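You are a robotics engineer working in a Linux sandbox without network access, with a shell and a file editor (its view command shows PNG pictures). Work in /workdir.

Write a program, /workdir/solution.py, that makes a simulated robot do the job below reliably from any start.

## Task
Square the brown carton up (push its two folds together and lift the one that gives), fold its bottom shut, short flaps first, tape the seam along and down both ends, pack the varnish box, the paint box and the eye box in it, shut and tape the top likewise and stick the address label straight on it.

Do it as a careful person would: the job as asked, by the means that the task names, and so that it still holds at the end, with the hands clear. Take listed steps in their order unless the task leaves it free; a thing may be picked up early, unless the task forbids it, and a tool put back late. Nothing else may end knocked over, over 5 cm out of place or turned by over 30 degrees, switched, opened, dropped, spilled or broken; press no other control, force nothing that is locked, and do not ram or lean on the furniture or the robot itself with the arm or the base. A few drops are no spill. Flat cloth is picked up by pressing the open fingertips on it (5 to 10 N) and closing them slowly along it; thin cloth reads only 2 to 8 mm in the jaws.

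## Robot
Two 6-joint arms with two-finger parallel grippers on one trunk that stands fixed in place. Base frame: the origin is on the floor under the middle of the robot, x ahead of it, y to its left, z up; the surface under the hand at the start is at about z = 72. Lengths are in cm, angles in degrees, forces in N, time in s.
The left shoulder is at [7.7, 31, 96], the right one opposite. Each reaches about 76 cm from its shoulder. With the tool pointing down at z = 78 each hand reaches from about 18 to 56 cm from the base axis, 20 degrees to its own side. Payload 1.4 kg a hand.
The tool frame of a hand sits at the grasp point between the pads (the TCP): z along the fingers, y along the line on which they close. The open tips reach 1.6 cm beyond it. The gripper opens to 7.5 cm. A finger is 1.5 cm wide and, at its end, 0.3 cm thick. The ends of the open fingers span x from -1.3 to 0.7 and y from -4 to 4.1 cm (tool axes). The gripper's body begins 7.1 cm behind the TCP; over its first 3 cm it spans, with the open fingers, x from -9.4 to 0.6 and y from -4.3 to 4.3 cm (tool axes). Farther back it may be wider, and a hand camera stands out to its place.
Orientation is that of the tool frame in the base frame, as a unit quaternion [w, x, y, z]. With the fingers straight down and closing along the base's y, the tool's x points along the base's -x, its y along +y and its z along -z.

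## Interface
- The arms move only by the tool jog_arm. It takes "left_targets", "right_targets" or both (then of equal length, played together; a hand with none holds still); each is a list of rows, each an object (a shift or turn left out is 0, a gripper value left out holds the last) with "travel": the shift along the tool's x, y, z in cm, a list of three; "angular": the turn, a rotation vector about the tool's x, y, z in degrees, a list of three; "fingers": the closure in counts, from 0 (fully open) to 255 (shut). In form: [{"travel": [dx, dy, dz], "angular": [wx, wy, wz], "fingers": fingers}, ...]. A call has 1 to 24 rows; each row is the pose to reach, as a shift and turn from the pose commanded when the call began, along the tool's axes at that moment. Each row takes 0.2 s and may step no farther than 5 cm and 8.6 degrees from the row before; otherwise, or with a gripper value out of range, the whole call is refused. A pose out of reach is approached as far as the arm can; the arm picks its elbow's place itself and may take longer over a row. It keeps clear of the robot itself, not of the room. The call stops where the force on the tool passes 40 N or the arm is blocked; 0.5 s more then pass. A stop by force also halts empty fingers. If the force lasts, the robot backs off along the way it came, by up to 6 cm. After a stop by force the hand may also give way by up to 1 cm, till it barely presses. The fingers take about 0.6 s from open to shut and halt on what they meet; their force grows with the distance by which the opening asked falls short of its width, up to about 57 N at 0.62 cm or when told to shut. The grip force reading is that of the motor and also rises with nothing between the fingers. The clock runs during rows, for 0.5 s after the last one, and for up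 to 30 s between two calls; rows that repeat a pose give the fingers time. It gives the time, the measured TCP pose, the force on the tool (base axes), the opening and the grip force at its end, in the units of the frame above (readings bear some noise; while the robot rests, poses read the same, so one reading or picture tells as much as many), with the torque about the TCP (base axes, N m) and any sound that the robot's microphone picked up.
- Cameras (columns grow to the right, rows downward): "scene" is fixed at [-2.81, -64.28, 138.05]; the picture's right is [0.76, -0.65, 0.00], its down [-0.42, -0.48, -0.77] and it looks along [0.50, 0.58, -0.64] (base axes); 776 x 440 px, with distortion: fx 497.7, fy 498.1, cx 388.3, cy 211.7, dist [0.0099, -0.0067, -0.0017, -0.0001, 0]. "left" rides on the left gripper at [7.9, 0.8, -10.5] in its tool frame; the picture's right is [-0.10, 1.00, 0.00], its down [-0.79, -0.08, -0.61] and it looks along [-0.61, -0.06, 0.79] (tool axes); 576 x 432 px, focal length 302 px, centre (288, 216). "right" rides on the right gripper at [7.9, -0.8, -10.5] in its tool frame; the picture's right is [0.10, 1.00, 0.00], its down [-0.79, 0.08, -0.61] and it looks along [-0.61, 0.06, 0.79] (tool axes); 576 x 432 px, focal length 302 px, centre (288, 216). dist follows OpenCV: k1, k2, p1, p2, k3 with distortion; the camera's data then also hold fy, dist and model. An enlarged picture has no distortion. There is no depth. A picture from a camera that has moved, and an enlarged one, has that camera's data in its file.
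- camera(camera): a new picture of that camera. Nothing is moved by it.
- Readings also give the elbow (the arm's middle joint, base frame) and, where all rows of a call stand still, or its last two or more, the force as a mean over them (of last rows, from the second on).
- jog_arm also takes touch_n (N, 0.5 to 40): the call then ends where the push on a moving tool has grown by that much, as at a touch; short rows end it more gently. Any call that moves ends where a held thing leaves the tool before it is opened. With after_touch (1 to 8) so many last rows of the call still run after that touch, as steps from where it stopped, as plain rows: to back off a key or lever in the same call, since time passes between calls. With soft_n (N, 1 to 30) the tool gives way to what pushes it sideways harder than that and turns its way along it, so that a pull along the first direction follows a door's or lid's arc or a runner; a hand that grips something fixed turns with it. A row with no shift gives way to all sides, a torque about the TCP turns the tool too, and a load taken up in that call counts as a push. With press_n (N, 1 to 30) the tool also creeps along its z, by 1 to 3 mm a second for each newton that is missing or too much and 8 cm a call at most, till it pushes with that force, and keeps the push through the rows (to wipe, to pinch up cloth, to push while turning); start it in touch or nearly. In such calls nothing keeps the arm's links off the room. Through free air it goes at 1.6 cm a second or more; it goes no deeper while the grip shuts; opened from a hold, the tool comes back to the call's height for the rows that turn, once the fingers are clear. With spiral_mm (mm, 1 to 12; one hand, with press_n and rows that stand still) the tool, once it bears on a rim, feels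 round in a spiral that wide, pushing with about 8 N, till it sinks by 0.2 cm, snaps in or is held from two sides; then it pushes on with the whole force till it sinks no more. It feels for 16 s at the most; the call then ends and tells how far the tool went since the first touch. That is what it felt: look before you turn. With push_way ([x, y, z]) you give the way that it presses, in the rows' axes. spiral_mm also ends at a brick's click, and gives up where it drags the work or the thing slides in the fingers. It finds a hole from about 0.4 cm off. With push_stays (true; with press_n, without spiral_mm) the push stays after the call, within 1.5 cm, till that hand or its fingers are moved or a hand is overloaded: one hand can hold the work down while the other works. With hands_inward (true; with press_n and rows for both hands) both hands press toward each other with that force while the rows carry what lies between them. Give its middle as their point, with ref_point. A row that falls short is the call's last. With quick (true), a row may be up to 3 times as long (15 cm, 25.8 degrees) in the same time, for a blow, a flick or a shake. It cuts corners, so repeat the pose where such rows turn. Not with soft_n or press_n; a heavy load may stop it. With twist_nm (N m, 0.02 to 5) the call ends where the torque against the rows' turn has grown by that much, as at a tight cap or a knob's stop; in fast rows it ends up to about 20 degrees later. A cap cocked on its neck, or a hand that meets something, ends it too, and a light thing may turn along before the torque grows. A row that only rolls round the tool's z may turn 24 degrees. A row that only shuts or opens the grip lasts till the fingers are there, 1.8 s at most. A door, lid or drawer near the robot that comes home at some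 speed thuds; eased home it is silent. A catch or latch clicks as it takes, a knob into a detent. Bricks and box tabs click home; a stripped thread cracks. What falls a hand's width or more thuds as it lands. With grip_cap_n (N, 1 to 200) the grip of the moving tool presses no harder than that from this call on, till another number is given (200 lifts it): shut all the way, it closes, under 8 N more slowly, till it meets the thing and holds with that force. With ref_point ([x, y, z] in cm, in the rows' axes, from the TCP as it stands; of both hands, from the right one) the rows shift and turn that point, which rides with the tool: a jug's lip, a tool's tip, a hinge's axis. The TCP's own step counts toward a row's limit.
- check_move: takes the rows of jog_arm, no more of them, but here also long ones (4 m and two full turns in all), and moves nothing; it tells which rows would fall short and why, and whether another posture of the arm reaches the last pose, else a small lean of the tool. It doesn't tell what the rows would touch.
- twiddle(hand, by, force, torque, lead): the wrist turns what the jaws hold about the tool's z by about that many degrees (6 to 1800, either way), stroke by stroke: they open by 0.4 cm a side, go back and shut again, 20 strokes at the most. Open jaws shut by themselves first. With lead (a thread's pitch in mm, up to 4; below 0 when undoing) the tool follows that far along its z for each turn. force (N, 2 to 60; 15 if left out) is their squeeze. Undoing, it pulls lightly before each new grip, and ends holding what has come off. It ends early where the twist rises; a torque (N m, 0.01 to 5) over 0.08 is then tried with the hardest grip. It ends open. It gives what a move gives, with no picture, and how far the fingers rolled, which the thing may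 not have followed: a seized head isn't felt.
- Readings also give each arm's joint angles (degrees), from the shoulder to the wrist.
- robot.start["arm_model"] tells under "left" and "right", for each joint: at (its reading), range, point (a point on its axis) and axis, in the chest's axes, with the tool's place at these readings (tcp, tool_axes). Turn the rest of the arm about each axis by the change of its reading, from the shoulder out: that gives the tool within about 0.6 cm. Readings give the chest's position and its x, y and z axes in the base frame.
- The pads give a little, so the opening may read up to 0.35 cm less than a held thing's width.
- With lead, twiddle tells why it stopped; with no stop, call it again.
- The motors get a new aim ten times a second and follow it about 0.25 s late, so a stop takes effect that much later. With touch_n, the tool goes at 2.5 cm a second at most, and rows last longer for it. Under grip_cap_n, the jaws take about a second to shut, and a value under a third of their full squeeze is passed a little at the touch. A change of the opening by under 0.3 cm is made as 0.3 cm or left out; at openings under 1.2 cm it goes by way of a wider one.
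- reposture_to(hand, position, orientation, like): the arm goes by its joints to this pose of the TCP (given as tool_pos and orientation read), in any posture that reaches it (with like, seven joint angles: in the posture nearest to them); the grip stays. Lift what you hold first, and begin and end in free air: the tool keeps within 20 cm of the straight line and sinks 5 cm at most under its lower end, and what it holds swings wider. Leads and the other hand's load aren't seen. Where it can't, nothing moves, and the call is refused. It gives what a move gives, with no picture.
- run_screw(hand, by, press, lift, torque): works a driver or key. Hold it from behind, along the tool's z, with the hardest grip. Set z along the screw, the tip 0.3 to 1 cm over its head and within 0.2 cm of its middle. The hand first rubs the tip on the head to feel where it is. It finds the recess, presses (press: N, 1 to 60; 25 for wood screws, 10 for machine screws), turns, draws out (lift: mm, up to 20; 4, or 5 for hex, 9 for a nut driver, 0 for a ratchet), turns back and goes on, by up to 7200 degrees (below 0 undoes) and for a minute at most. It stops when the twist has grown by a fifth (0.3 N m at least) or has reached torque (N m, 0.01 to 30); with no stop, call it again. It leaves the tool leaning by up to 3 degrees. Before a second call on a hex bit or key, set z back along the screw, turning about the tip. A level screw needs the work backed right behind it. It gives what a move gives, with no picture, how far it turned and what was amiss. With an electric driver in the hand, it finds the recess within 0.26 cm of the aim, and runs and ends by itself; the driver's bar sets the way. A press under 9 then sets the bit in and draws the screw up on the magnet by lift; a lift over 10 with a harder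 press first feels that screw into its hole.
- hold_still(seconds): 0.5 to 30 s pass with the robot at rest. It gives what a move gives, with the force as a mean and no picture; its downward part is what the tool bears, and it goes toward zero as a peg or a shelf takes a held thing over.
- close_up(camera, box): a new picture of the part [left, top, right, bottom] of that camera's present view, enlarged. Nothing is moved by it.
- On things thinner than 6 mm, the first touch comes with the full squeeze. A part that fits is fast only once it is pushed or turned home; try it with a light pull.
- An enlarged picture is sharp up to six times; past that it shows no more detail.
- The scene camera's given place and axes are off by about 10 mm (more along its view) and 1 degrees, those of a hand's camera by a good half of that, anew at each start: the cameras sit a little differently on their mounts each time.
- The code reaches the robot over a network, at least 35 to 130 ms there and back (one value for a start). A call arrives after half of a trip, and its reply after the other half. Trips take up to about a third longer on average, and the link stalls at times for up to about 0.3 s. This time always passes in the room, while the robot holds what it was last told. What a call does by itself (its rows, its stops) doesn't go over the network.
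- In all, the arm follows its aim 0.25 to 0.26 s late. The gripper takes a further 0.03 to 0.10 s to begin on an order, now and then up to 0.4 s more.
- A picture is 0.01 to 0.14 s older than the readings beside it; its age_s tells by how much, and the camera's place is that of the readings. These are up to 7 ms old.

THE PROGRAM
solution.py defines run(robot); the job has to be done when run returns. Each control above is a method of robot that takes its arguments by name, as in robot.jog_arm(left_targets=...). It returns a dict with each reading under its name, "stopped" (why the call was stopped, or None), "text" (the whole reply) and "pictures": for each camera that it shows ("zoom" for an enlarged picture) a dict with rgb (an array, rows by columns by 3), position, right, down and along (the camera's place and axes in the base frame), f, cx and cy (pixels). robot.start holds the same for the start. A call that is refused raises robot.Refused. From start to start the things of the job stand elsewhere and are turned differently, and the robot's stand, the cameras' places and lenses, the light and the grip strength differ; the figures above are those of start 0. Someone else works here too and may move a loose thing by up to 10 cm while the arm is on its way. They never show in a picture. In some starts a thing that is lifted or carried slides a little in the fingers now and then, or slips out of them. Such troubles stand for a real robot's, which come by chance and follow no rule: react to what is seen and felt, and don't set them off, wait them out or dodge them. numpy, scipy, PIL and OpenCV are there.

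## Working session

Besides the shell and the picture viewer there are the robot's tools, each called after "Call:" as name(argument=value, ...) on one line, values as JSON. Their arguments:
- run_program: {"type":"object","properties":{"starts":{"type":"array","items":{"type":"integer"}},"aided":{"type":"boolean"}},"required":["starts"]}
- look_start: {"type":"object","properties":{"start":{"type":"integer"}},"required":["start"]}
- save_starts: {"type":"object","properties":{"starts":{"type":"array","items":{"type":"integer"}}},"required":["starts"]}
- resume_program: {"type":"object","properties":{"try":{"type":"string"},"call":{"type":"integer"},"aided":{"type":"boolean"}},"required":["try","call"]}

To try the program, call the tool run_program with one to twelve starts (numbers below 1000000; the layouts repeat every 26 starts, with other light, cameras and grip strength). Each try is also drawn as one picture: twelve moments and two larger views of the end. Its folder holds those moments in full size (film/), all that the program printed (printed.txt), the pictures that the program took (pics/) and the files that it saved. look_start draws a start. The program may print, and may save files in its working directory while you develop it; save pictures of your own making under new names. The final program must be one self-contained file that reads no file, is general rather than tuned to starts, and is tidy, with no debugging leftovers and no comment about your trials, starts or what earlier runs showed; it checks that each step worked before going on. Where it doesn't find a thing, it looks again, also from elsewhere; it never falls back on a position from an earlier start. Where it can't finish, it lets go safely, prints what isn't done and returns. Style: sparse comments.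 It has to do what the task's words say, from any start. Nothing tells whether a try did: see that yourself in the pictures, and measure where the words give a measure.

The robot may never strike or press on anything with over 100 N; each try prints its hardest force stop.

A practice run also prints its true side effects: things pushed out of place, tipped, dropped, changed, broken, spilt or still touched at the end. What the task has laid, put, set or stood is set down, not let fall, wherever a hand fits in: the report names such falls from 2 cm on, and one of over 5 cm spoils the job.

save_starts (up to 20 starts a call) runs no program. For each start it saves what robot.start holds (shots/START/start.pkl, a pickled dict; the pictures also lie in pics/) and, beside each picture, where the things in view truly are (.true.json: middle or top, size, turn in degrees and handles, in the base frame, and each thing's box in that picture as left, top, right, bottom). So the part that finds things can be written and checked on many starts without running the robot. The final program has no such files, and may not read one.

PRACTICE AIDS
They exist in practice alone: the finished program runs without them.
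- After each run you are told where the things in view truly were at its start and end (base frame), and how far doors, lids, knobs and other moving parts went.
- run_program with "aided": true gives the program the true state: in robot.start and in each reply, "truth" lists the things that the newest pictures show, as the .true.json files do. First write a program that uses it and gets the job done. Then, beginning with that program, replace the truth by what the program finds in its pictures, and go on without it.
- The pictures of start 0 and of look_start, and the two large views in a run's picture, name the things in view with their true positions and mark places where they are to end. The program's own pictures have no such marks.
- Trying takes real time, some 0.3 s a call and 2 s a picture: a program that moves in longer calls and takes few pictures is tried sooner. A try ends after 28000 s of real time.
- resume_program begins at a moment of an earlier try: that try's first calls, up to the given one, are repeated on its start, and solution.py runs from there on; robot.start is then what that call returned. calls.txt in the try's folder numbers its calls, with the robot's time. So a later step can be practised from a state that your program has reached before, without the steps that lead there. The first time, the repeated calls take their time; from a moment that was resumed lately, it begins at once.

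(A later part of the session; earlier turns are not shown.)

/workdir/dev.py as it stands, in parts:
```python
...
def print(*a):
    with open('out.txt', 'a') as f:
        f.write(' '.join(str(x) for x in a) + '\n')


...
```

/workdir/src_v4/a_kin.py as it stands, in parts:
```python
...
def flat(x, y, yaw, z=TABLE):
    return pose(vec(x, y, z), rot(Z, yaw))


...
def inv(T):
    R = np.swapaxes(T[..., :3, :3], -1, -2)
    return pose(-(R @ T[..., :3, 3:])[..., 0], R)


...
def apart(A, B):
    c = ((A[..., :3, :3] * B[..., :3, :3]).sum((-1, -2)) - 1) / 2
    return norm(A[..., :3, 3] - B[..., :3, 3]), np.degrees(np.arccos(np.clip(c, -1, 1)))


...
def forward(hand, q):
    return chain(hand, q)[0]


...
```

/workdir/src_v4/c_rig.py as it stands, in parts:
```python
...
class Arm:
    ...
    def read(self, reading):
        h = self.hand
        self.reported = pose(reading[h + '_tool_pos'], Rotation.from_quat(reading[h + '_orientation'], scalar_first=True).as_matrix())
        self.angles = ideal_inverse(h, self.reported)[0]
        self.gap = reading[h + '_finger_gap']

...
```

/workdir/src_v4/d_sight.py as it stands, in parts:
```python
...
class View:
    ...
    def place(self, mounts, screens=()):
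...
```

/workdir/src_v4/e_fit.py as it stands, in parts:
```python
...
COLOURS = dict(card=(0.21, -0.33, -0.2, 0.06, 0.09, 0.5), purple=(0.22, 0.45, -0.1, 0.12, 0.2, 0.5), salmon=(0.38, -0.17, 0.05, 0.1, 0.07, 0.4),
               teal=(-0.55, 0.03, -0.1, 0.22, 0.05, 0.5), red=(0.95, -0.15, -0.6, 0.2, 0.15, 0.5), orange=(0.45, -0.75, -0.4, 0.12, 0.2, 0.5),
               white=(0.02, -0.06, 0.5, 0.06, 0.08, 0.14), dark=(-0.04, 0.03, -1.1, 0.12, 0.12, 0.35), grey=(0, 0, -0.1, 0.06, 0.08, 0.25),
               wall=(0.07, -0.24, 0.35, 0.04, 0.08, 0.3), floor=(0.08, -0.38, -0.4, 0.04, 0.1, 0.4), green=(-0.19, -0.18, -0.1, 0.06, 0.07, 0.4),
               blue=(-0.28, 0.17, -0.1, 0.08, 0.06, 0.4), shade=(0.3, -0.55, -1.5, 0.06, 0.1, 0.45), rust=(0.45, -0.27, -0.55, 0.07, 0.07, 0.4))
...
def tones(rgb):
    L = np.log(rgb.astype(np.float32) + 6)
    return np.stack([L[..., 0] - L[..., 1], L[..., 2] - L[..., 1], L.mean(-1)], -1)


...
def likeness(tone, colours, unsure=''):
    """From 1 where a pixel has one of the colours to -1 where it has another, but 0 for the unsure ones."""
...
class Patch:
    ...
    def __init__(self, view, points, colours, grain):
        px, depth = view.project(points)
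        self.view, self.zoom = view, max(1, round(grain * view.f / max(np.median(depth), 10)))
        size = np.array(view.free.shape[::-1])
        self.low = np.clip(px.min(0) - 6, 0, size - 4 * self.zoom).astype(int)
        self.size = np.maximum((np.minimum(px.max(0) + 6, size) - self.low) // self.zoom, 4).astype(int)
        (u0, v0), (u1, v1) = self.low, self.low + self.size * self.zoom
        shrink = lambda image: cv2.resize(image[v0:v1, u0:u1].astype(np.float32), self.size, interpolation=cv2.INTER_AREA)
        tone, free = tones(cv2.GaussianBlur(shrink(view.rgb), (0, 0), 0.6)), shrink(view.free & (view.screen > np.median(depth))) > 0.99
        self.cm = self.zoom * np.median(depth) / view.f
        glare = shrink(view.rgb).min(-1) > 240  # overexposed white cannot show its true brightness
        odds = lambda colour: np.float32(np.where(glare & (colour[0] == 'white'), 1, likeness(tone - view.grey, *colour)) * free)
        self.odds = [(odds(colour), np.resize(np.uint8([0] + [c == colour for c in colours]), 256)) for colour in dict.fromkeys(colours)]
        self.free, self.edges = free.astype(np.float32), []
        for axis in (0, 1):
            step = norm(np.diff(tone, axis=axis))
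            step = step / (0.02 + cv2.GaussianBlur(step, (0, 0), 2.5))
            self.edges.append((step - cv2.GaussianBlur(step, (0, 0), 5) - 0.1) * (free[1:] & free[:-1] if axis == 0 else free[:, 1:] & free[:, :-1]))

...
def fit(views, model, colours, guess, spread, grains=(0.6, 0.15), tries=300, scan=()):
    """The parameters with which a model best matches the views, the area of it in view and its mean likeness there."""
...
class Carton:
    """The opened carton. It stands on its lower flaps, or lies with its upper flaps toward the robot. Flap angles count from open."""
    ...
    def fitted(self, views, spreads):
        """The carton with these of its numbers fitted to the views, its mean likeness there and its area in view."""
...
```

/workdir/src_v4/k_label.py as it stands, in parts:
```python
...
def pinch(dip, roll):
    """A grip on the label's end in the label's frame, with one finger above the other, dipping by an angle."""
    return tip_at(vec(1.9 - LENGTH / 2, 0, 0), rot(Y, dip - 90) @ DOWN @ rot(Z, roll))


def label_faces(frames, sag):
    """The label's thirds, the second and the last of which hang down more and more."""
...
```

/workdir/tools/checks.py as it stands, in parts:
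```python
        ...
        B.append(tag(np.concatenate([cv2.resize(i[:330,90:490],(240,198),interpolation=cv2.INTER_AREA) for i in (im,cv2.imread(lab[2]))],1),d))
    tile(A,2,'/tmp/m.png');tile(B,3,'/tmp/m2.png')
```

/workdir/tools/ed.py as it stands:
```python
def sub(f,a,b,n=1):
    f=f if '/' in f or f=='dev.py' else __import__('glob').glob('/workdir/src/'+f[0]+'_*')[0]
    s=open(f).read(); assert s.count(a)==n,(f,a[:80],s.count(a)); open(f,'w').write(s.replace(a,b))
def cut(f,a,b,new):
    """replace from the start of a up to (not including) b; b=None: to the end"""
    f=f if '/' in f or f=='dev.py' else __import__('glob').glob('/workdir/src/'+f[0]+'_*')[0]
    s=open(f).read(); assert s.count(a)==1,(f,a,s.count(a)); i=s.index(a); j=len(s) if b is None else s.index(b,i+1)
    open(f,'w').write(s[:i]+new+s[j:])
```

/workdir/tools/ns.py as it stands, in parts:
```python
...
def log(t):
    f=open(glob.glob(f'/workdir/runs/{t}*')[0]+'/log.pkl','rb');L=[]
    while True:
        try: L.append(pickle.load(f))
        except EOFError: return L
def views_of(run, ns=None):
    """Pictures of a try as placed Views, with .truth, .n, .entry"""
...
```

View /tmp/chk1.png

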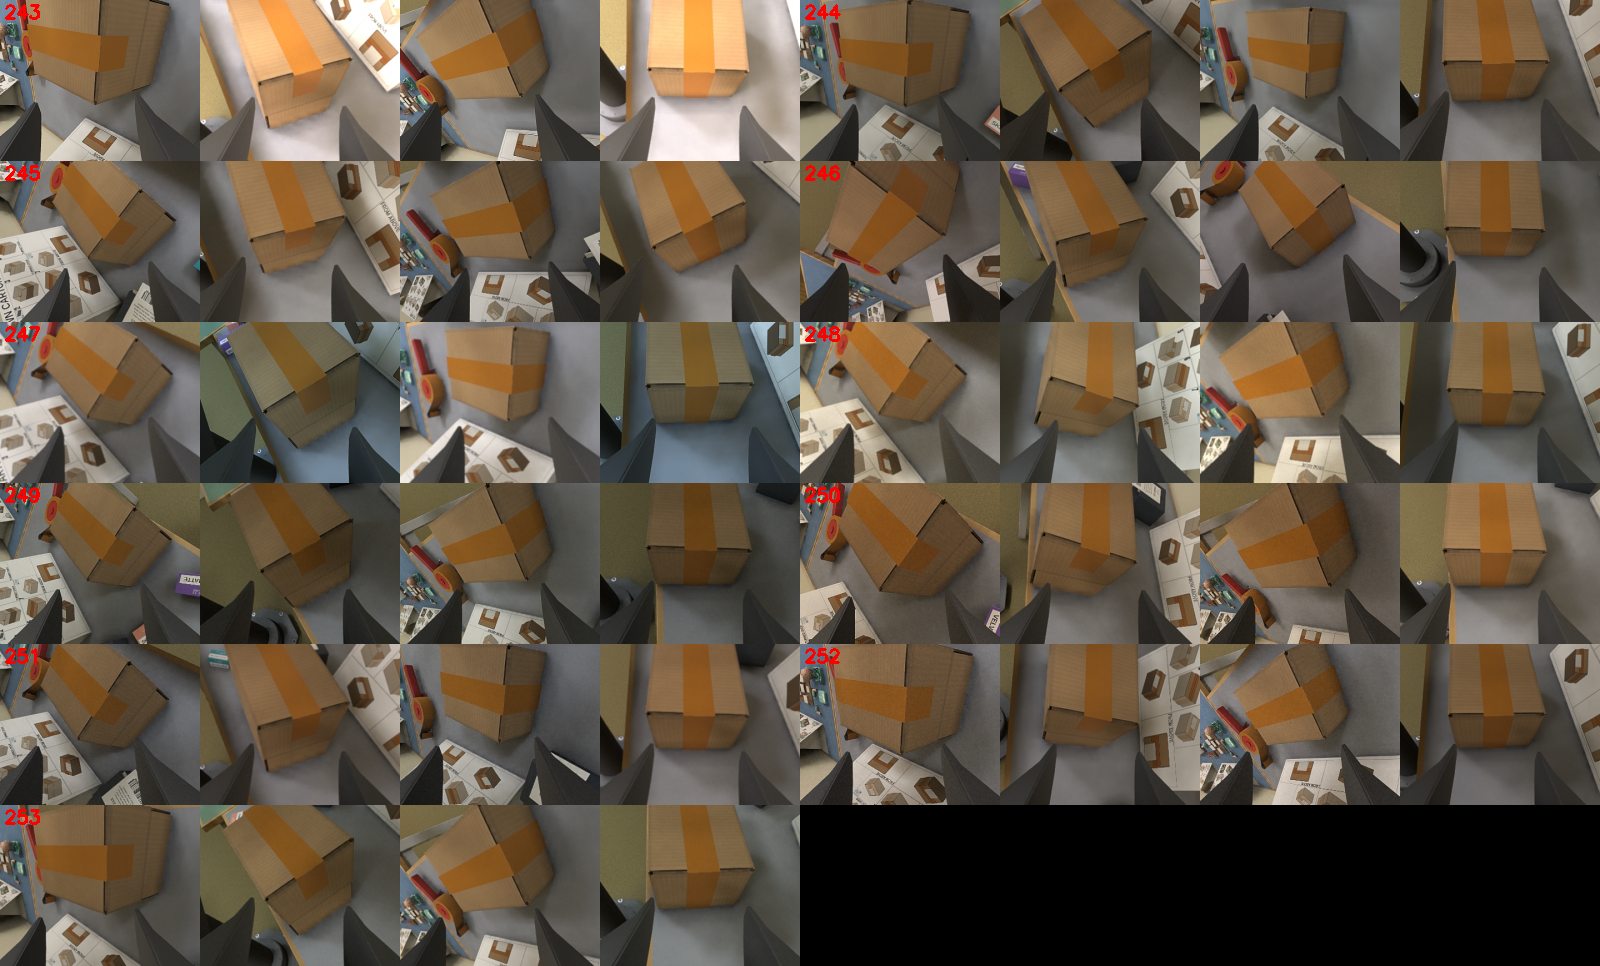

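View /tmp/chk2.png

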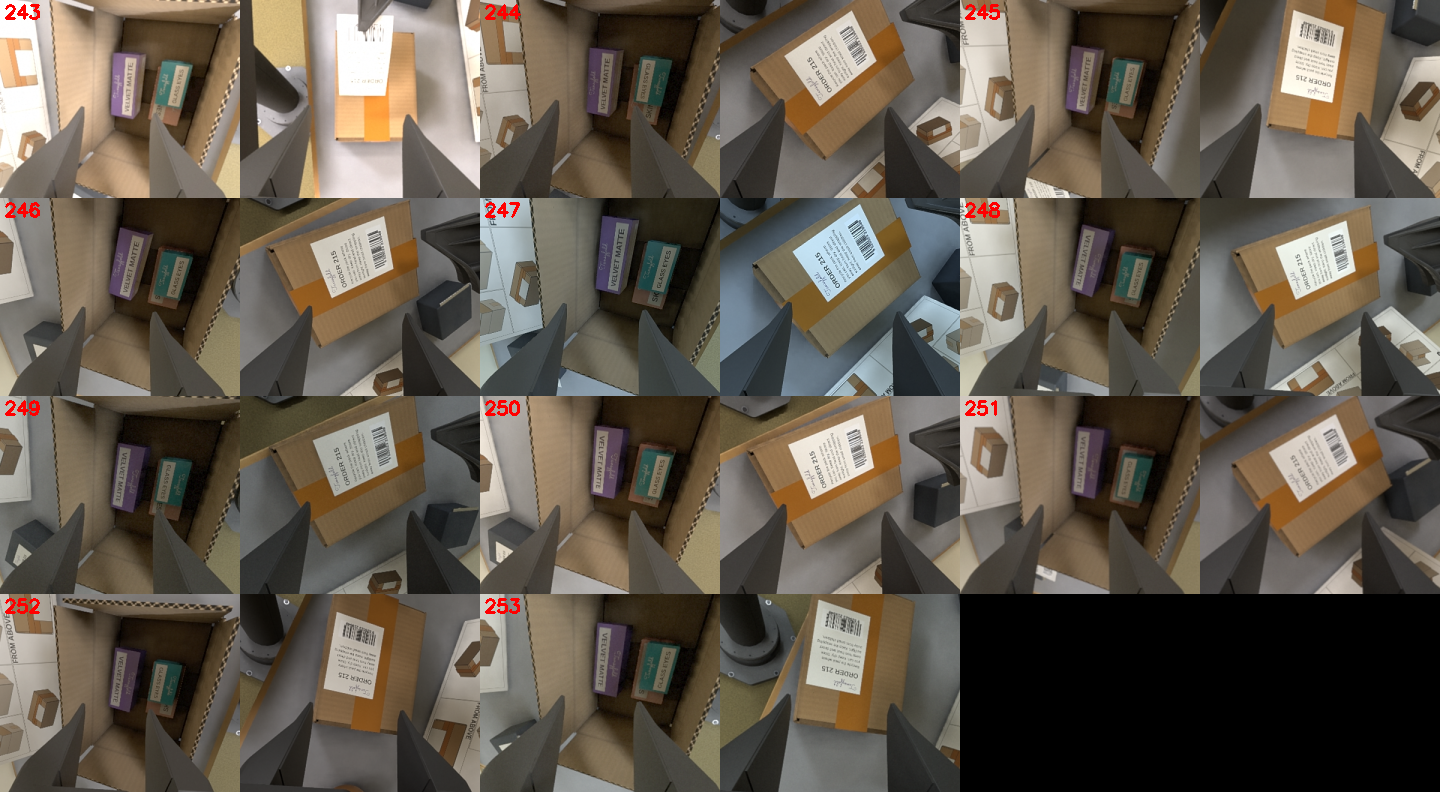

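```bash
cd /workdir && export PYTHONPATH=tools:$PYTHONPATH; cat > /tmp/e3.py <<'EOF'
from ed import *
cut('e',"        glare = shrink(view.rgb)","        self.free, self.edges =",'''        glare = shrink(view.rgb).min(-1, keepdims=True) > 240  # overexposed white cannot show its true brightness
        shown = np.where(glare, np.float32(COLOURS['white'][:3]), tone - view.grey)
        self.odds = [(np.float32(likeness(shown, *colour) * free), np.resize(np.uint8([0] + [c == colour for c in colours]), 256)) for colour in dict.fromkeys(colours)]
''')
EOF
python3 /tmp/e3.py; cat > /tmp/c3.py <<'EOF'
import os;os.environ['OMP_NUM_THREADS']=os.environ['OPENBLAS_NUM_THREADS']='1'
from ns import *
import re
if os.environ.get('SRC') is None:
    i=cv2.imread('/workdir/runs/103_start243/pics/847_right.png')[:,:,::-1];m=np.zeros(i.shape[:2],np.uint8)
    b=cv2.GaussianBlur(i,(0,0),0.6);t=tones(b);card=((t[...,0]-t[...,1])>0.35)[30:250,215:385]
    n,lab,st,_=cv2.connectedComponentsWithStats(cv2.morphologyEx(np.uint8(card),cv2.MORPH_OPEN,np.ones((5,5))));k=1+st[1:,4].argmax()
    cv2.fillConvexPoly(m,cv2.convexHull(np.argwhere(lab==k)[:,::-1].astype(np.int32)+(215,30)),1);print('hull',st[k])
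    for name,box in (('bright',np.s_[260:300,280:340]),('dim',np.s_[150:190,400:440])):
        g=np.median(t[box].reshape(-1,3),0);glare=b.min(-1,keepdims=True)>240;col=('card shade','orange white purple teal')
        print('real picture',name,g,'old %.2f'%likeness(t-g,*col)[m>0].mean(),'new %.2f'%likeness(np.where(glare,np.float32(COLOURS['white'][:3]),t-g),*col)[m>0].mean())
for run in ('095_start186','095_start202'):
    txt=open(f'/workdir/runs/{run}/out.txt').read();n0=int(re.findall(r'^(\d+) seen label feeder',txt,re.M)[-1])
    L=views_of(run,list(range(n0+1,n0+80)))
    for V,held in ((L[:2],1),(L[2:4],0)):
        s=V[0].entry
        for v in V: v.place(s['plain']['mounts'])
        roll=s['plain'].get('pinched');frame=forward('left',s['arms']['left']['angles'])@inv(pinch(0,roll)) if held else s['plain']['label_at']
        frames=lambda P: frame @ flat(P[:, 0], P[:, 1], P[:, 2], 0)
        rgb,grey=V[0].rgb,V[0].grey;c=Carton(**s['carton'])
        for target in (None,200):
            gain=1 if target is None else (target+6)/np.exp(grey[2])
            V[0].rgb=np.uint8(np.clip(rgb*gain,0,255));V[0].grey=grey+np.float32((0,0,np.log(gain)))
            P,a,l=fit(V, lambda P: label_faces(frames(P), P[:, 3]), [('white', 'grey dark')]*3, (0, 0, 0, 14*held), (0.6, 0.6, 4, 6) if held else (1,1,4,0))
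            r,like,area=c.fitted(V,dict(x=2,y=2,yaw=4))
            print('  ',held,target,'label',P,round(l,2),'carton',np.round(apart(r.at,c.at),1),round(like,2),round(area))
EOF
(timeout 60 python3 /tmp/c3.py > /tmp/o1 2>&1 &  SRC=src_v4 timeout 60 python3 /tmp/c3.py > /tmp/o2 2>&1; wait); cat /tmp/o1; echo OLD; cat /tmp/o2
```

```text
hull [   25    19   138   183 14799]
real picture bright [ 0.06 -0.01  5.43] old 0.09 new 0.37
real picture dim [ 0.07 -0.06  5.16] old 0.30 new 0.30
   1 None label [-0.24  0.35 -1.63 13.47] 0.79 carton [0.2 0.4] 0.56 682
   1 200 label [-0.26  0.31 -1.37 13.11] 0.78 carton [0.2 0.3] 0.54 682
   0 None label [0.03 0.2  0.33 0.  ] 0.83 carton [0.2 0.2] 0.5 777
   0 200 label [0.03 0.22 1.17 0.  ] 0.82 carton [0.2 0.1] 0.48 777
   1 None label [-0.1   0.29  0.57 12.75] 0.63 carton [0.2 0.5] 0.41 402
   1 200 label [-0.09  0.28  0.66 12.36] 0.64 carton [0.2 0.3] 0.37 402
   0 None label [ 0.05 -0.11  0.26  0.  ] 0.75 carton [0.  1.2] 0.45 730
   0 200 label [ 0.02 -0.11  0.34  0.  ] 0.7 carton [0.1 0.9] 0.42 732
OLD
   1 None label [-0.24  0.35 -1.63 13.47] 0.79 carton [0.2 0.4] 0.56 682
   1 200 label [-0.26  0.31 -1.37 13.11] 0.78 carton [0.3 0.3] 0.37 682
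   0 None label [0.03 0.2  0.33 0.  ] 0.83 carton [0.2 0.2] 0.5 777
   0 200 label [0.03 0.22 1.17 0.  ] 0.82 carton [0.2 0.1] 0.33 777
   1 None label [-0.1   0.29  0.57 12.75] 0.63 carton [0.2 0.5] 0.41 402
   1 200 label [-0.09  0.28  0.66 12.36] 0.64 carton [0.2 0.4] 0.08 403
   0 None label [ 0.05 -0.11  0.26  0.  ] 0.75 carton [0.  1.2] 0.45 730
   0 200 label [ 0.02 -0.11  0.34  0.  ] 0.7 carton [0.1 0.9] 0.3 732
```

```bash
cd /workdir && python3 tools/final.py && cp solution.py final_v5.py && rm -rf src_v5 && cp -r src src_v5 && diff final_v4.py final_v5.py; for d in runs/103_* runs/101_* runs/100_* runs/095_* runs/094_start203; do echo $d $(ls -l --time-style=+%H:%M:%S -tr $d/pics | sed -n '2p;$p' | awk '{print $6}') $(stat -c %y $d/film.png | cut -c12-19); done
```

```text
undefined []
unused ['_', 'run']
unread attributes []
2214 lines; prints: [2214, 1908, 2147, 2210, 2190]
716,718c716,718
<         glare = shrink(view.rgb).min(-1) > 240  # overexposed white cannot show its true brightness
<         odds = lambda colour: np.float32(np.where(glare & (colour[0] == 'white'), 1, likeness(tone - view.grey, *colour)) * free)
<         self.odds = [(odds(colour), np.resize(np.uint8([0] + [c == colour for c in colours]), 256)) for colour in dict.fromkeys(colours)]
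---
>         glare = shrink(view.rgb).min(-1, keepdims=True) > 240  # overexposed white cannot show its true brightness
>         shown = np.where(glare, np.float32(COLOURS['white'][:3]), tone - view.grey)
>         self.odds = [(np.float32(likeness(shown, *colour) * free), np.resize(np.uint8([0] + [c == colour for c in colours]), 256)) for colour in dict.fromkeys(colours)]
runs/103_start243 00:00:00 00:00:00 00:00:00
runs/103_start244 00:00:00 00:00:00 00:00:00
runs/103_start245 00:00:00 00:00:00 00:00:00
runs/103_start246 00:00:00 00:00:00 00:00:00
runs/103_start247 00:00:00 00:00:00 00:00:00
runs/103_start248 00:00:00 00:00:00 00:00:00
runs/103_start249 00:00:00 00:00:00 00:00:00
runs/103_start250 00:00:00 00:00:00 00:00:00
runs/103_start251 00:00:00 00:00:00 00:00:00
runs/103_start252 00:00:00 00:00:00 00:00:00
runs/103_start253 00:00:00 00:00:00 00:00:00
runs/101_start186 00:00:00 00:00:00 00:00:00
runs/101_start207 00:00:00 00:00:00 00:00:00
runs/101_start210 00:00:00 00:00:00 00:00:00
runs/100_start210 00:00:00 00:00:00 00:00:00
runs/095_start186 00:00:00 00:00:00 00:00:00
runs/095_start202 00:00:00 00:00:00 00:00:00
runs/094_start203 00:00:00 00:00:00 00:00:00
```

Call:
run_program(starts=[243,254,255,256])

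```text
start 243: the program ran to its end; ended at 550 s after 279 calls; force stops 0; side effects: none; picture: runs/104_start243/film.png
truly, at the start (base frame, cm): varnish box middle [36.5, 29.6, 74.1], turned -94.0 degrees; brown carton inside top [45.1, -6.5, 79.8], turned -122.0 degrees; paint box middle [41.8, 12.4, 73.6], turned -89.0 degrees; eye box middle [48.6, 26.8, 73.4], turned 93.0 degrees; address label middle [51.1, 12.8, 79.5], turned -108.0 degrees; brown carton back bottom flap middle [33.4, -16.8, 73.1], turned to 0.0 degrees (shut 90.0, open 0.0); brown carton right bottom flap middle [32.1, -19.6, 72.4], turned to -0.0 degrees (shut 90.0, open 0.0); brown carton front bottom flap middle [41.4, -4.1, 72.2], turned to 0.0 degrees (shut 90.0, open 0.0); brown carton left bottom flap middle [43.3, -1.8, 72.8], turned to 0.0 degrees (shut 90.0, open 0.0); brown carton back wall middle [40.9, -21.5, 73.1], turned to 178.0 degrees (shut 90.0, open 0.0); brown carton right wall middle [39.3, -24.1, 72.4], turned to 2.0 degrees (shut 90.0, open 0.0); brown carton left wall middle [50.5, -6.3, 72.8], turned to 2.0 degrees (shut 90.0, open 0.0); label feeder middle [53.5, 12.0, 75.7], turned -108.0 degrees; brown carton back top flap middle [48.5, -26.3, 73.1], turned to 0.0 degrees (shut 90.0, open 0.0); brown carton right top flap middle [46.5, -28.6, 72.4], turned to -0.0 degrees (shut 90.0, open 0.0); brown carton front top flap middle [56.4, -13.6, 72.2], turned to 0.0 degrees (shut 90.0, open 0.0)
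truly, at the end (base frame, cm): brown carton middle [27.0, -21.7, 84.6], turned -34.0 degrees; varnish box middle [36.5, 29.6, 74.1], turned -94.0 degrees; eye box middle [48.6, 26.8, 73.4], turned 93.0 degrees; address label middle [51.1, 12.8, 79.5], turned -108.0 degrees; brown carton front bottom flap middle [27.0, -21.7, 93.5], turned to 0.0 degrees (shut 90.0, open 0.0); brown carton right bottom flap middle [42.4, -23.9, 93.1], turned to -0.0 degrees (shut 90.0, open 0.0); brown carton left bottom flap middle [24.9, -11.8, 93.1], turned to 0.0 degrees (shut 90.0, open 0.0); brown carton right wall middle [42.4, -23.9, 84.6], turned to 64.3 degrees (shut 90.0, open 0.0); brown carton back bottom flap middle [40.2, -14.0, 93.5], turned to 0.0 degrees (shut 90.0, open 0.0); brown carton front top flap middle [27.0, -21.7, 75.8], turned to 0.1 degrees (shut 90.0, open 0.0); brown carton left wall middle [24.9, -11.8, 84.6], turned to 64.3 degrees (shut 90.0, open 0.0); brown carton back wall middle [40.2, -14.0, 84.6], turned to 115.7 degrees (shut 90.0, open 0.0); brown carton right top flap middle [42.4, -23.9, 76.2], turned to -0.0 degrees (shut 90.0, open 0.0); red tape gun middle [37.8, -60.3, 74.9], turned 5.0 degrees; brown carton back top flap middle [40.2, -14.0, 75.8], turned to 0.0 degrees (shut 90.0, open 0.0)
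truly, parts that move: brown carton back bottom flap turns from 90 (shut) to 0 (open) degrees: 0 at the start, 0 to 0 on the way, 0 at the end; brown carton right bottom flap turns from 90 (shut) to 0 (open) degrees: -0 at the start, -0 to -0 on the way, -0 at the end; brown carton front bottom flap turns from 90 (shut) to 0 (open) degrees: 0 at the start, 0 to 0 on the way, 0 at the end; brown carton left bottom flap turns from 90 (shut) to 0 (open) degrees: 0 at the start, 0 to 0 on the way, 0 at the end; brown carton back wall turns from 90 (shut) to 0 (open) degrees: 178 at the start, 45 to 178 on the way, 115.7 at the end; brown carton right wall turns from 90 (shut) to 0 (open) degrees: 2 at the start, 2 to 135 on the way, 64.3 at the end; brown carton left wall turns from 90 (shut) to 0 (open) degrees: 2 at the start, 2 to 135 on the way, 64.3 at the end; brown carton back top flap turns from 90 (shut) to 0 (open) degrees: 0 at the start, 0 to 0 on the way, 0 at the end
Taking stock, because the left hand cannot reach its work.
Taking stock, because the left hand cannot reach its work.
Taking stock, because the left hand cannot reach its work.
Taking stock, because the left hand cannot reach its work.
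Taking stock, because the left hand cannot reach its work.
Taking stock, because the left hand cannot reach its work.
Taking stock, because the left hand cannot reach its work.
Taking stock, because the left hand cannot reach its work.
Not done, because the left hand cannot reach its work: stand it bottom up; shut and tape the bottom; turn it over; pack the boxes; shut and tape the top; stick the label on; put the tape gun back

start 254: the program ran to its end; ended at 1537 s after 825 calls; force stops 0; side effects: none; picture: runs/104_start254/film.png
truly, at the start (base frame, cm): brown carton middle [42.6, -10.4, 72.2], turned -77.0 degrees; varnish box middle [39.9, 21.1, 74.1], turned -48.0 degrees; brown carton inside top [38.2, -11.4, 79.8], turned -77.0 degrees; paint box middle [59.2, 30.7, 73.6], turned -127.0 degrees; eye box middle [49.0, 9.4, 73.4], turned -17.0 degrees; address label middle [67.5, 13.2, 79.5], turned -78.0 degrees; brown carton left bottom flap middle [33.6, -9.4, 72.8], turned to 0.0 degrees (shut 90.0, open 0.0); brown carton front bottom flap middle [33.9, -12.4, 72.2], turned to 0.0 degrees (shut 90.0, open 0.0); brown carton left wall middle [41.9, -7.4, 72.8], turned to 2.0 degrees (shut 90.0, open 0.0); brown carton back bottom flap middle [37.3, -27.0, 73.1], turned to 0.0 degrees (shut 90.0, open 0.0); brown carton back wall middle [46.0, -25.0, 73.1], turned to 178.0 degrees (shut 90.0, open 0.0); brown carton right bottom flap middle [38.4, -29.8, 72.4], turned to -0.0 degrees (shut 90.0, open 0.0); brown carton left top flap middle [50.2, -5.5, 72.8], turned to 0.0 degrees (shut 90.0, open 0.0); brown carton front top flap middle [51.2, -8.4, 72.2], turned to 0.0 degrees (shut 90.0, open 0.0); brown carton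 right wall middle [46.7, -27.9, 72.4], turned to 2.0 degrees (shut 90.0, open 0.0); brown carton back top flap middle [54.6, -23.0, 73.1], turned to 0.0 degrees (shut 90.0, open 0.0)
truly, at the end (base frame, cm): brown carton middle [45.3, -14.1, 77.2], turned -99.0 degrees; address label middle [34.6, -12.6, 82.5], turned 171.0 degrees; brown carton right top flap middle [36.6, -19.7, 81.9], turned to 89.9 degrees (shut 90.0, open 0.0); brown carton right wall middle [36.0, -23.5, 77.2], turned to 89.8 degrees (shut 90.0, open 0.0); brown carton back top flap middle [33.9, -12.3, 82.3], turned to 90.2 degrees (shut 90.0, open 0.0); gift tray middle [30.3, 65.0, 73.7], turned -90.0 degrees; brown carton front top flap middle [41.5, -13.5, 82.3], turned to 90.2 degrees (shut 90.0, open 0.0); brown carton back wall middle [30.1, -11.7, 77.2], turned to 90.2 degrees (shut 90.0, open 0.0)
truly, parts that move: brown carton left bottom flap turns from 90 (shut) to 0 (open) degrees: 0 at the start, 0 to 117.9 on the way, 89.7 at the end; brown carton front bottom flap turns from 90 (shut) to 0 (open) degrees: 0 at the start, -1.6 to 90.3 on the way, 90 at the end; brown carton left wall turns from 90 (shut) to 0 (open) degrees: 2 at the start, 2 to 135 on the way, 89.8 at the end; brown carton back bottom flap turns from 90 (shut) to 0 (open) degrees: 0 at the start, -0.5 to 90.3 on the way, 90 at the end; brown carton back wall turns from 90 (shut) to 0 (open) degrees: 178 at the start, 45 to 178 on the way, 90.2 at the end; brown carton right bottom flap turns from 90 (shut) to 0 (open) degrees: -0 at the start, -0 to 108 on the way, 89.7 at the end; brown carton left top flap turns from 90 (shut) to 0 (open) degrees: 0 at the start, 0 to 107.2 on the way, 89.9 at the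 end; brown carton front top flap turns from 90 (shut) to 0 (open) degrees: 0 at the start, -1.5 to 90.3 on the way, 90.2 at the end

start 255: the program ran to its end; ended at 1680 s after 895 calls; force stops 0; side effects: none; picture: runs/104_start255/film.png
truly, at the start (base frame, cm): brown carton middle [38.8, -9.5, 72.2], turned -90.0 degrees; varnish box middle [43.4, 30.1, 74.1], turned -133.0 degrees; brown carton inside top [34.3, -9.5, 79.8], turned -90.0 degrees; paint box middle [47.1, 6.2, 73.6], turned 173.0 degrees; eye box middle [28.7, 28.7, 73.4], turned 164.0 degrees; address label middle [50.3, 17.0, 79.5], turned -90.0 degrees; brown carton left bottom flap middle [30.3, -6.5, 72.8], turned to 0.0 degrees (shut 90.0, open 0.0); brown carton front bottom flap middle [29.9, -9.5, 72.2], turned to 0.0 degrees (shut 90.0, open 0.0); brown carton left wall middle [38.8, -6.5, 72.8], turned to 2.0 degrees (shut 90.0, open 0.0); brown carton back bottom flap middle [29.9, -24.5, 73.1], turned to 0.0 degrees (shut 90.0, open 0.0); brown carton left top flap middle [47.3, -6.5, 72.8], turned to 0.0 degrees (shut 90.0, open 0.0); brown carton back wall middle [38.8, -24.5, 73.1], turned to 178.0 degrees (shut 90.0, open 0.0); brown carton front top flap middle [47.7, -9.5, 72.2], turned to 0.0 degrees (shut 90.0, open 0.0); brown carton right bottom flap middle [30.3, -27.5, 72.4], turned to -0.0 degrees (shut 90.0, open 0.0); brown carton right wall middle [38.8, -27.5, 72.4], turned to 2.0 degrees (shut 90.0, open 0.0); brown carton back top flap middle [47.7, -24.5, 73.1], turned to 0.0 degrees (shut 90.0, open 0.0)
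truly, at the end (base frame, cm): brown carton middle [47.4, -15.2, 77.2], turned -95.0 degrees; address label middle [36.5, -14.6, 82.5], turned 174.0 degrees; brown carton right top flap middle [39.1, -21.4, 81.9], turned to 89.9 degrees (shut 90.0, open 0.0); brown carton right wall middle [38.8, -25.2, 77.2], turned to 89.8 degrees (shut 90.0, open 0.0); red tape gun middle [40.3, -49.5, 74.9], turned 10.0 degrees; brown carton back top flap middle [35.9, -14.3, 82.3], turned to 90.2 degrees (shut 90.0, open 0.0); gift tray middle [20.3, 65.0, 73.7], turned -90.0 degrees; brown carton back wall middle [32.1, -13.9, 77.2], turned to 90.2 degrees (shut 90.0, open 0.0); brown carton front top flap middle [43.6, -14.9, 82.3], turned to 90.2 degrees (shut 90.0, open 0.0); folded yellow t-shirt middle [41.5, 64.5, 75.0], turned -89.0 degrees; folded blue t-shirt middle [40.7, 64.9, 73.0], turned -91.0 degrees; brown carton left top flap middle [40.3, -7.7, 81.9], turned to 89.9 degrees (shut 90.0, open 0.0)
truly, parts that move: brown carton left bottom flap turns from 90 (shut) to 0 (open) degrees: 0 at the start, 0 to 110.3 on the way, 89.7 at the end; brown carton front bottom flap turns from 90 (shut) to 0 (open) degrees: 0 at the start, -0.2 to 90.3 on the way, 90 at the end; brown carton left wall turns from 90 (shut) to 0 (open) degrees: 2 at the start, 2 to 135 on the way, 89.8 at the end; brown carton back bottom flap turns from 90 (shut) to 0 (open) degrees: 0 at the start, -0.6 to 90.3 on the way, 90 at the end; brown carton left top flap turns from 90 (shut) to 0 (open) degrees: 0 at the start, -1 to 109.7 on the way, 89.9 at the end; brown carton back wall turns from 90 (shut) to 0 (open) degrees: 178 at the start, 45 to 178 on the way, 90.2 at the end; brown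 carton front top flap turns from 90 (shut) to 0 (open) degrees: 0 at the start, -2 to 90.3 on the way, 90.2 at the end; brown carton right bottom flap turns from 90 (shut) to 0 (open) degrees: -0 at the start, -0 to 107.3 on the way, 89.7 at the end
Taking stock, because the tape gun has slipped out of the fingers.

start 256: the program ran to its end; ended at 1498 s after 788 calls; force stops 0; side effects: none; picture: runs/104_start256/film.png
truly, at the start (base frame, cm): brown carton middle [46.3, -10.1, 72.2], turned -88.0 degrees; varnish box middle [47.1, 16.2, 74.1], turned 124.0 degrees; brown carton inside top [41.9, -10.3, 79.8], turned -88.0 degrees; paint box middle [56.5, 15.9, 73.6], turned 98.0 degrees; eye box middle [48.8, 31.8, 73.4], turned -75.0 degrees; address label middle [66.5, 16.1, 79.5], turned -102.0 degrees; brown carton left bottom flap middle [37.7, -7.4, 72.8], turned to 0.0 degrees (shut 90.0, open 0.0); brown carton front bottom flap middle [37.5, -10.4, 72.2], turned to 0.0 degrees (shut 90.0, open 0.0); brown carton left wall middle [46.2, -7.1, 72.8], turned to 2.0 degrees (shut 90.0, open 0.0); brown carton back bottom flap middle [38.0, -25.4, 73.1], turned to 0.0 degrees (shut 90.0, open 0.0); brown carton right bottom flap middle [38.5, -28.4, 72.4], turned to -0.0 degrees (shut 90.0, open 0.0); brown carton back wall middle [46.9, -25.1, 73.1], turned to 178.0 degrees (shut 90.0, open 0.0); brown carton right wall middle [47.0, -28.1, 72.4], turned to 2.0 degrees (shut 90.0, open 0.0); brown carton left top flap middle [54.7, -6.8, 72.8], turned to 0.0 degrees (shut 90.0, open 0.0); brown carton front top flap middle [55.2, -9.8, 72.2], turned to 0.0 degrees (shut 90.0, open 0.0); brown carton back top flap middle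 [55.8, -24.7, 73.1], turned to 0.0 degrees (shut 90.0, open 0.0)
truly, at the end (base frame, cm): brown carton middle [46.2, -14.2, 77.2], turned -100.0 degrees; address label middle [35.4, -12.4, 82.5], turned 169.0 degrees; brown carton right top flap middle [37.5, -19.7, 81.9], turned to 89.9 degrees (shut 90.0, open 0.0); brown carton right wall middle [36.8, -23.5, 77.2], turned to 89.8 degrees (shut 90.0, open 0.0); brown carton back top flap middle [34.9, -12.3, 82.3], turned to 90.2 degrees (shut 90.0, open 0.0); brown carton front top flap middle [42.5, -13.6, 82.3], turned to 90.2 degrees (shut 90.0, open 0.0); brown carton back wall middle [31.1, -11.6, 77.2], turned to 90.2 degrees (shut 90.0, open 0.0); red tape gun middle [50.0, -52.6, 74.9], turned 8.0 degrees
truly, parts that move: brown carton left bottom flap turns from 90 (shut) to 0 (open) degrees: 0 at the start, 0 to 105.4 on the way, 89.7 at the end; brown carton front bottom flap turns from 90 (shut) to 0 (open) degrees: 0 at the start, -1.1 to 90.3 on the way, 90 at the end; brown carton left wall turns from 90 (shut) to 0 (open) degrees: 2 at the start, 2 to 135 on the way, 89.8 at the end; brown carton back bottom flap turns from 90 (shut) to 0 (open) degrees: 0 at the start, -1.1 to 90.3 on the way, 90.2 at the end; brown carton right bottom flap turns from 90 (shut) to 0 (open) degrees: -0 at the start, -0 to 109.3 on the way, 89.7 at the end; brown carton back wall turns from 90 (shut) to 0 (open) degrees: 178 at the start, 45 to 178 on the way, 90.2 at the end; brown carton right wall turns from 90 (shut) to 0 (open) degrees: 2 at the start, 2 to 135 on the way, 89.8 at the end; brown carton left top flap turns from 90 (shut) to 0 (open) degrees: 0 at the start, -0.6 to 104 on the way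, 89.9 at the end
```

```bash
cd /workdir; mv runs/104_start243 /tmp/104_start243; python3 tools/checks.py 104 2>&1 | tail -3; mv /tmp/104_start243 runs/; python3 - <<'EOF'
import cv2,numpy as np,os
d='runs/104_start243/pics/'
fs=sorted((f for f in os.listdir(d) if f.endswith('scene.png')),key=lambda f:int(f.split('_')[0]));print(fs)
ims=[]
for f in fs[2:14]:
    i=cv2.resize(cv2.imread(d+f)[20:380,150:630],(400,300),interpolation=cv2.INTER_AREA);cv2.putText(i,f,(4,16),0,0.6,(0,255,255),2);ims.append(i)
ims+= [ims[0]*0]*(12-len(ims))
cv2.imwrite('/tmp/l.png',np.vstack([np.hstack(ims[k:k+4]) for k in range(0,12,4)]))
a,b=cv2.imread('/tmp/m.png'),cv2.imread('/tmp/m2.png');b=cv2.resize(b,(a.shape[1],b.shape[0]*a.shape[1]//b.shape[1]));cv2.imwrite('/tmp/chk1.png',np.vstack([a,b]))
EOF
sed -n '/def square_up/,$p' src/h_fold.py
```

```text
254 [(428, 431), (790, 793)] [431, 506, 543, 579, 793]
255 [(421, 424), (709, 712), (861, 864)] [424, 496, 534, 572, 712, 864]
256 [(375, 378), (755, 758)] [378, 458, 502, 540, 758]
['000_scene.png', '066_scene.png', '072_scene.png', '075_scene.png', '101_scene.png', '116_scene.png', '121_scene.png', '152_scene.png', '159_scene.png', '173_scene.png', '179_scene.png', '192_scene.png', '199_scene.png', '212_scene.png', '225_scene.png', '237_scene.png', '249_scene.png', '260_scene.png', '271_scene.png', '282_scene.png', '293_scene.png', '304_scene.png']
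    def square_up(self):
        self.fold_place = self.folding_place()
        for force in () if self.carton else (20, 24, 28):
            for _ in range(5):
                self.look_at_flat()
                (score, goal), (without_gun, other) = self.opening_place(), self.opening_place(self.gun)
                if score > without_gun + 8:
                    self.ready_gun([block(other, (26, 40, 20)), *swept('right', other @ OPENING_KEYS['right'][:2], 1.3)])
                    goal = self.opening_place()[1]
                zone = [block(blend(self.flat.at, goal, t) @ pose(vec(0, 3 * t, 0)), (26, 37 + 7 * t, 20)) for t in (0.3, 0.65, 1)]
                zone += [block(flat(**self.fold_place), (30, 32, 20)), *swept('left', [*goal @ OPENING_KEYS['left'], *flat(**self.fold_place) @ turn_keys('left')])]
                if self.clear(zone):
                    continue
                if max(apart(goal, self.flat.at)) < 0.5:
                    break
                self.slide(self.flat, goal, {h: vec((0, -4), 11 * SIDE[h], 1) for h in HANDS[::-1]})
            if self.open_flat(force):
                break
        if not self.carton:
            raise Halt('the folds do not give')
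        self.look()

    def stand_square(self):
        """Turn the carton bottom up, and leave it square enough for its flaps to fold."""
        place = self.fold_place
        for _ in range(6):
            c = self.carton
            if not c.lying and abs(c.skew) < 3.5 and apart(c.at, flat(**place))[0] < 4:
                return
            self.carry(Carton(**place), 0.7 if c.lying else 1.5 * (c.skew < 3))
            self.look(rivals=[c] * c.lying)
        if self.carton.lying or abs(self.carton.skew) > 6:
            raise Halt('the carton does not stand square')

    def plan_fold(self, hand, name, end, avoid=(), slope=52, at_first=()):
        """The hand's track for folding a flap, and the lean of its flank. Some blocks are in the way only at first."""
        Rs = leanings(np.arange(0, 65, 8))
        i, aside = grid(np.arange(len(Rs)), (3, 5, 7) if at_first else (0,))
        H = self.carton.hinge(name) @ pose(aside[:, None] * Y)
        flank, back = (slopes[i] for slopes in flanks(H[0], Rs))
        paths = np.stack([on_flap(H, Rs[i], flank, a, lift) for a, lift in ((0, 3), (0, 0), (end / 1.8, 0), (end / 1.3, 0), (end, 0), (end / 2, 3.5))], 1)
        cost = ((flank - slope) / 10) ** 2 + (np.maximum(-55 - back, 0) / 5) ** 2 + (aside / 5) ** 2
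        if at_first:
            near = np.flatnonzero((cost < 8) & (inverse(hand, paths)[1].min(1) > 0))
            cost += OUT_OF_REACH
            cost[near] += 2 * np.maximum(1 - clearance(hand, inverse(hand, paths[near, 1:3])[0], 0, at_first).min(1), 0) ** 2 - OUT_OF_REACH
        k = self.choose(hand, paths, cost, 0, [*self.clutter(), *avoid, *self.carton.flap_blocks(name)], self.carton.blocks(()), 1.5)
        return lambda a, lift=0.0: on_flap(H[k], Rs[i[k]], flank[k], a, lift), flank[k]

    def plan_backing(self, hand, name, avoid):
        """Poses before and at the top of a wall, where a fingertip keeps the carton from sliding."""
        H, Rs = self.carton.hinge(name), leanings(np.arange(0, 73, 8))
        paths = np.stack([tip_at(apply(H, vec(-d, 0, -1.0 if getattr(self.carton, name) < 20 else -1.8)), Rs, END) for d in (3.5, 0.4)], 1)
        cost = (np.maximum(flanks(H, Rs)[0] + 12, 0) / 5) ** 2
        return paths[self.choose(hand, paths, cost, 0, self.clutter() + avoid, self.carton.blocks(), 1.5)]

    def push_flap(self, hand, name, track, flank, end, slack=1.0):
        """Take a flap round with as much force as it needs. Gives the angle reached."""
        arm, holder, Q = self.arms[hand], self.arms[OTHER[hand]], self.carton.hinge(name)[:3, :3]
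        angles = np.arange(0, 125)
        tips = apply(np.array([track(a) for a in angles]), END)
        now, force, most, bearing = norm(tips - arm.tip).argmin(), 4.5, 9, holder.force * Z
        for _ in range(20):
            goal = min(now + 15, end)
            lean = np.clip(goal - 5, flank, 92)
            push = force * Q @ vec(cos(lean), 0, -sin(lean))
            back = bearing - Q[:, 0] * max(push @ Q[:, 0] - slack, 0)
            self.line({hand: track(goal), holder.hand: holder.aim}, {hand: push, holder.hand: back}, step=1, rest=1)
            now = norm(tips - arm.tip).argmin()
            if now > end - 6 or (force >= most and goal - now >= 6):
                break
            force = np.clip(force + 0.12 * (goal - now - 3), 3.5, most)
        return now

    def let_up(self, tracks, reached):
        for a, lift in ((0.9, 0.5), (0.7, 1), (0.45, 3.5)):
            self.line({h: track(a * reached, lift) for h, track in tracks.items()}, step=1.2)

    def fold(self, hand, name, end):
        """Fold a flap while the other hand backs the opposite wall."""
        holder, avoid = OTHER[hand], []
        for _ in range(3):
            track, flank = self.plan_fold(hand, name, end, avoid)
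            sweep = swept(hand, [track(a) for a in (0, 45, end)])
            backing = self.plan_backing(holder, OTHER[name], sweep)
            if clearance(holder, inverse(holder, backing)[0], 0, sweep).min() > 1:
                break
            avoid = swept(holder, backing)
        start = max(getattr(self.carton, name) - 10, 0)
        self.left.point = self.right.point = END
        self.bring({hand: track(start, 3), holder: backing[0]}, dict(left=0, right=0))
        self.line({hand: track(start), holder: backing[1]}, step=1)
        reached = self.push_flap(hand, name, track, flank, end)
        self.let_up({hand: track, holder: lambda *_: backing[1]}, reached)
        self.line({holder: backing[0]})
        self.carton = replace(self.carton, **{name: 0.53 * reached})

    def palm(self):
        """The right hand's poses away from, above and on both short flaps, which its fingertip and its heel hold down."""
        lean, way = grid(np.arange(-10, 11, 5), (-10, -5, 0))
        along = unit(POINT - HEEL)
        Rs = rot(Z, way) @ rot(Y, lean) @ rot(Z, 180) @ np.stack([-Y, -along, np.cross(Y, along)])
        paths = np.stack([self.carton.rim @ tip_at(vec(x, y, z), Rs, PALM) for x, y, z in ((1.8, -5, 11), (2.2, 0, 4.5), (3.6, 0, 0))], 1)
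        return paths[self.choose('right', paths, (lean / 4) ** 2 + (way / 4) ** 2, 0, self.clutter())]

    def trap_short_flaps(self):
        """Hold the short flaps down, bring the near flap over their edges, and fold it on once the right hand has left."""
        away, above, down = self.palm()
        self.carton = replace(start := self.carton, left=95, right=95)
        track, flank = self.plan_fold('left', 'near', 90, swept('right', [away]), 60, swept('right', [above, down]))
        self.carton, self.left.point, self.right.point = start, END, PALM
        self.bring(dict(left=track(0, 3), right=away), dict(left=0, right=0))
        self.line({'right': above}, step=1.5)
        self.line({'right': down}, {'right': -10 * Z}, step=0.7, rest=2)
        self.line({'left': track(0)}, step=1)
        reached = self.push_flap('left', 'near', track, flank, 56, 1.5)
        self.line({'left': track(reached), 'right': down}, {'left': -3 * Z, 'right': -7 * Z})
        self.line({'right': above}, step=1.2)
        self.line({'right': away})
        if reached > 34:
            reached = self.push_flap('left', 'near', track, 80, 90, 99)
        self.let_up({'left': track}, reached)
        self.carton = replace(start, left=85, right=85, near=0.53 * reached)

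    def shut(self, place):
        """Fold the short flaps, then the long ones over them, so far that they stay."""
        for turn in range(12):
            c = self.look(*HINGES)
            if norm(vec(*apart(c.at, flat(**place))) / (4, 10)) > 1:
                self.carry(replace(c, **place))
            elif c.far < 25 and min(c.left, c.right) < 47:
                name = 'right' if c.right < 47 else 'left'
                self.fold(name, name, 110)
            elif c.far < 25 and (c.near < 29 or min(c.left, c.right) < 78):
                self.trap_short_flaps()
            elif sin(c.near) + sin(c.far) < (1.28 if turn < 7 else 1.2):
                self.fold(*('right', 'far') if c.far < c.near else ('left', 'near'), 90)
            else:
                return
        raise Halt('the flaps do not stay folded')
```

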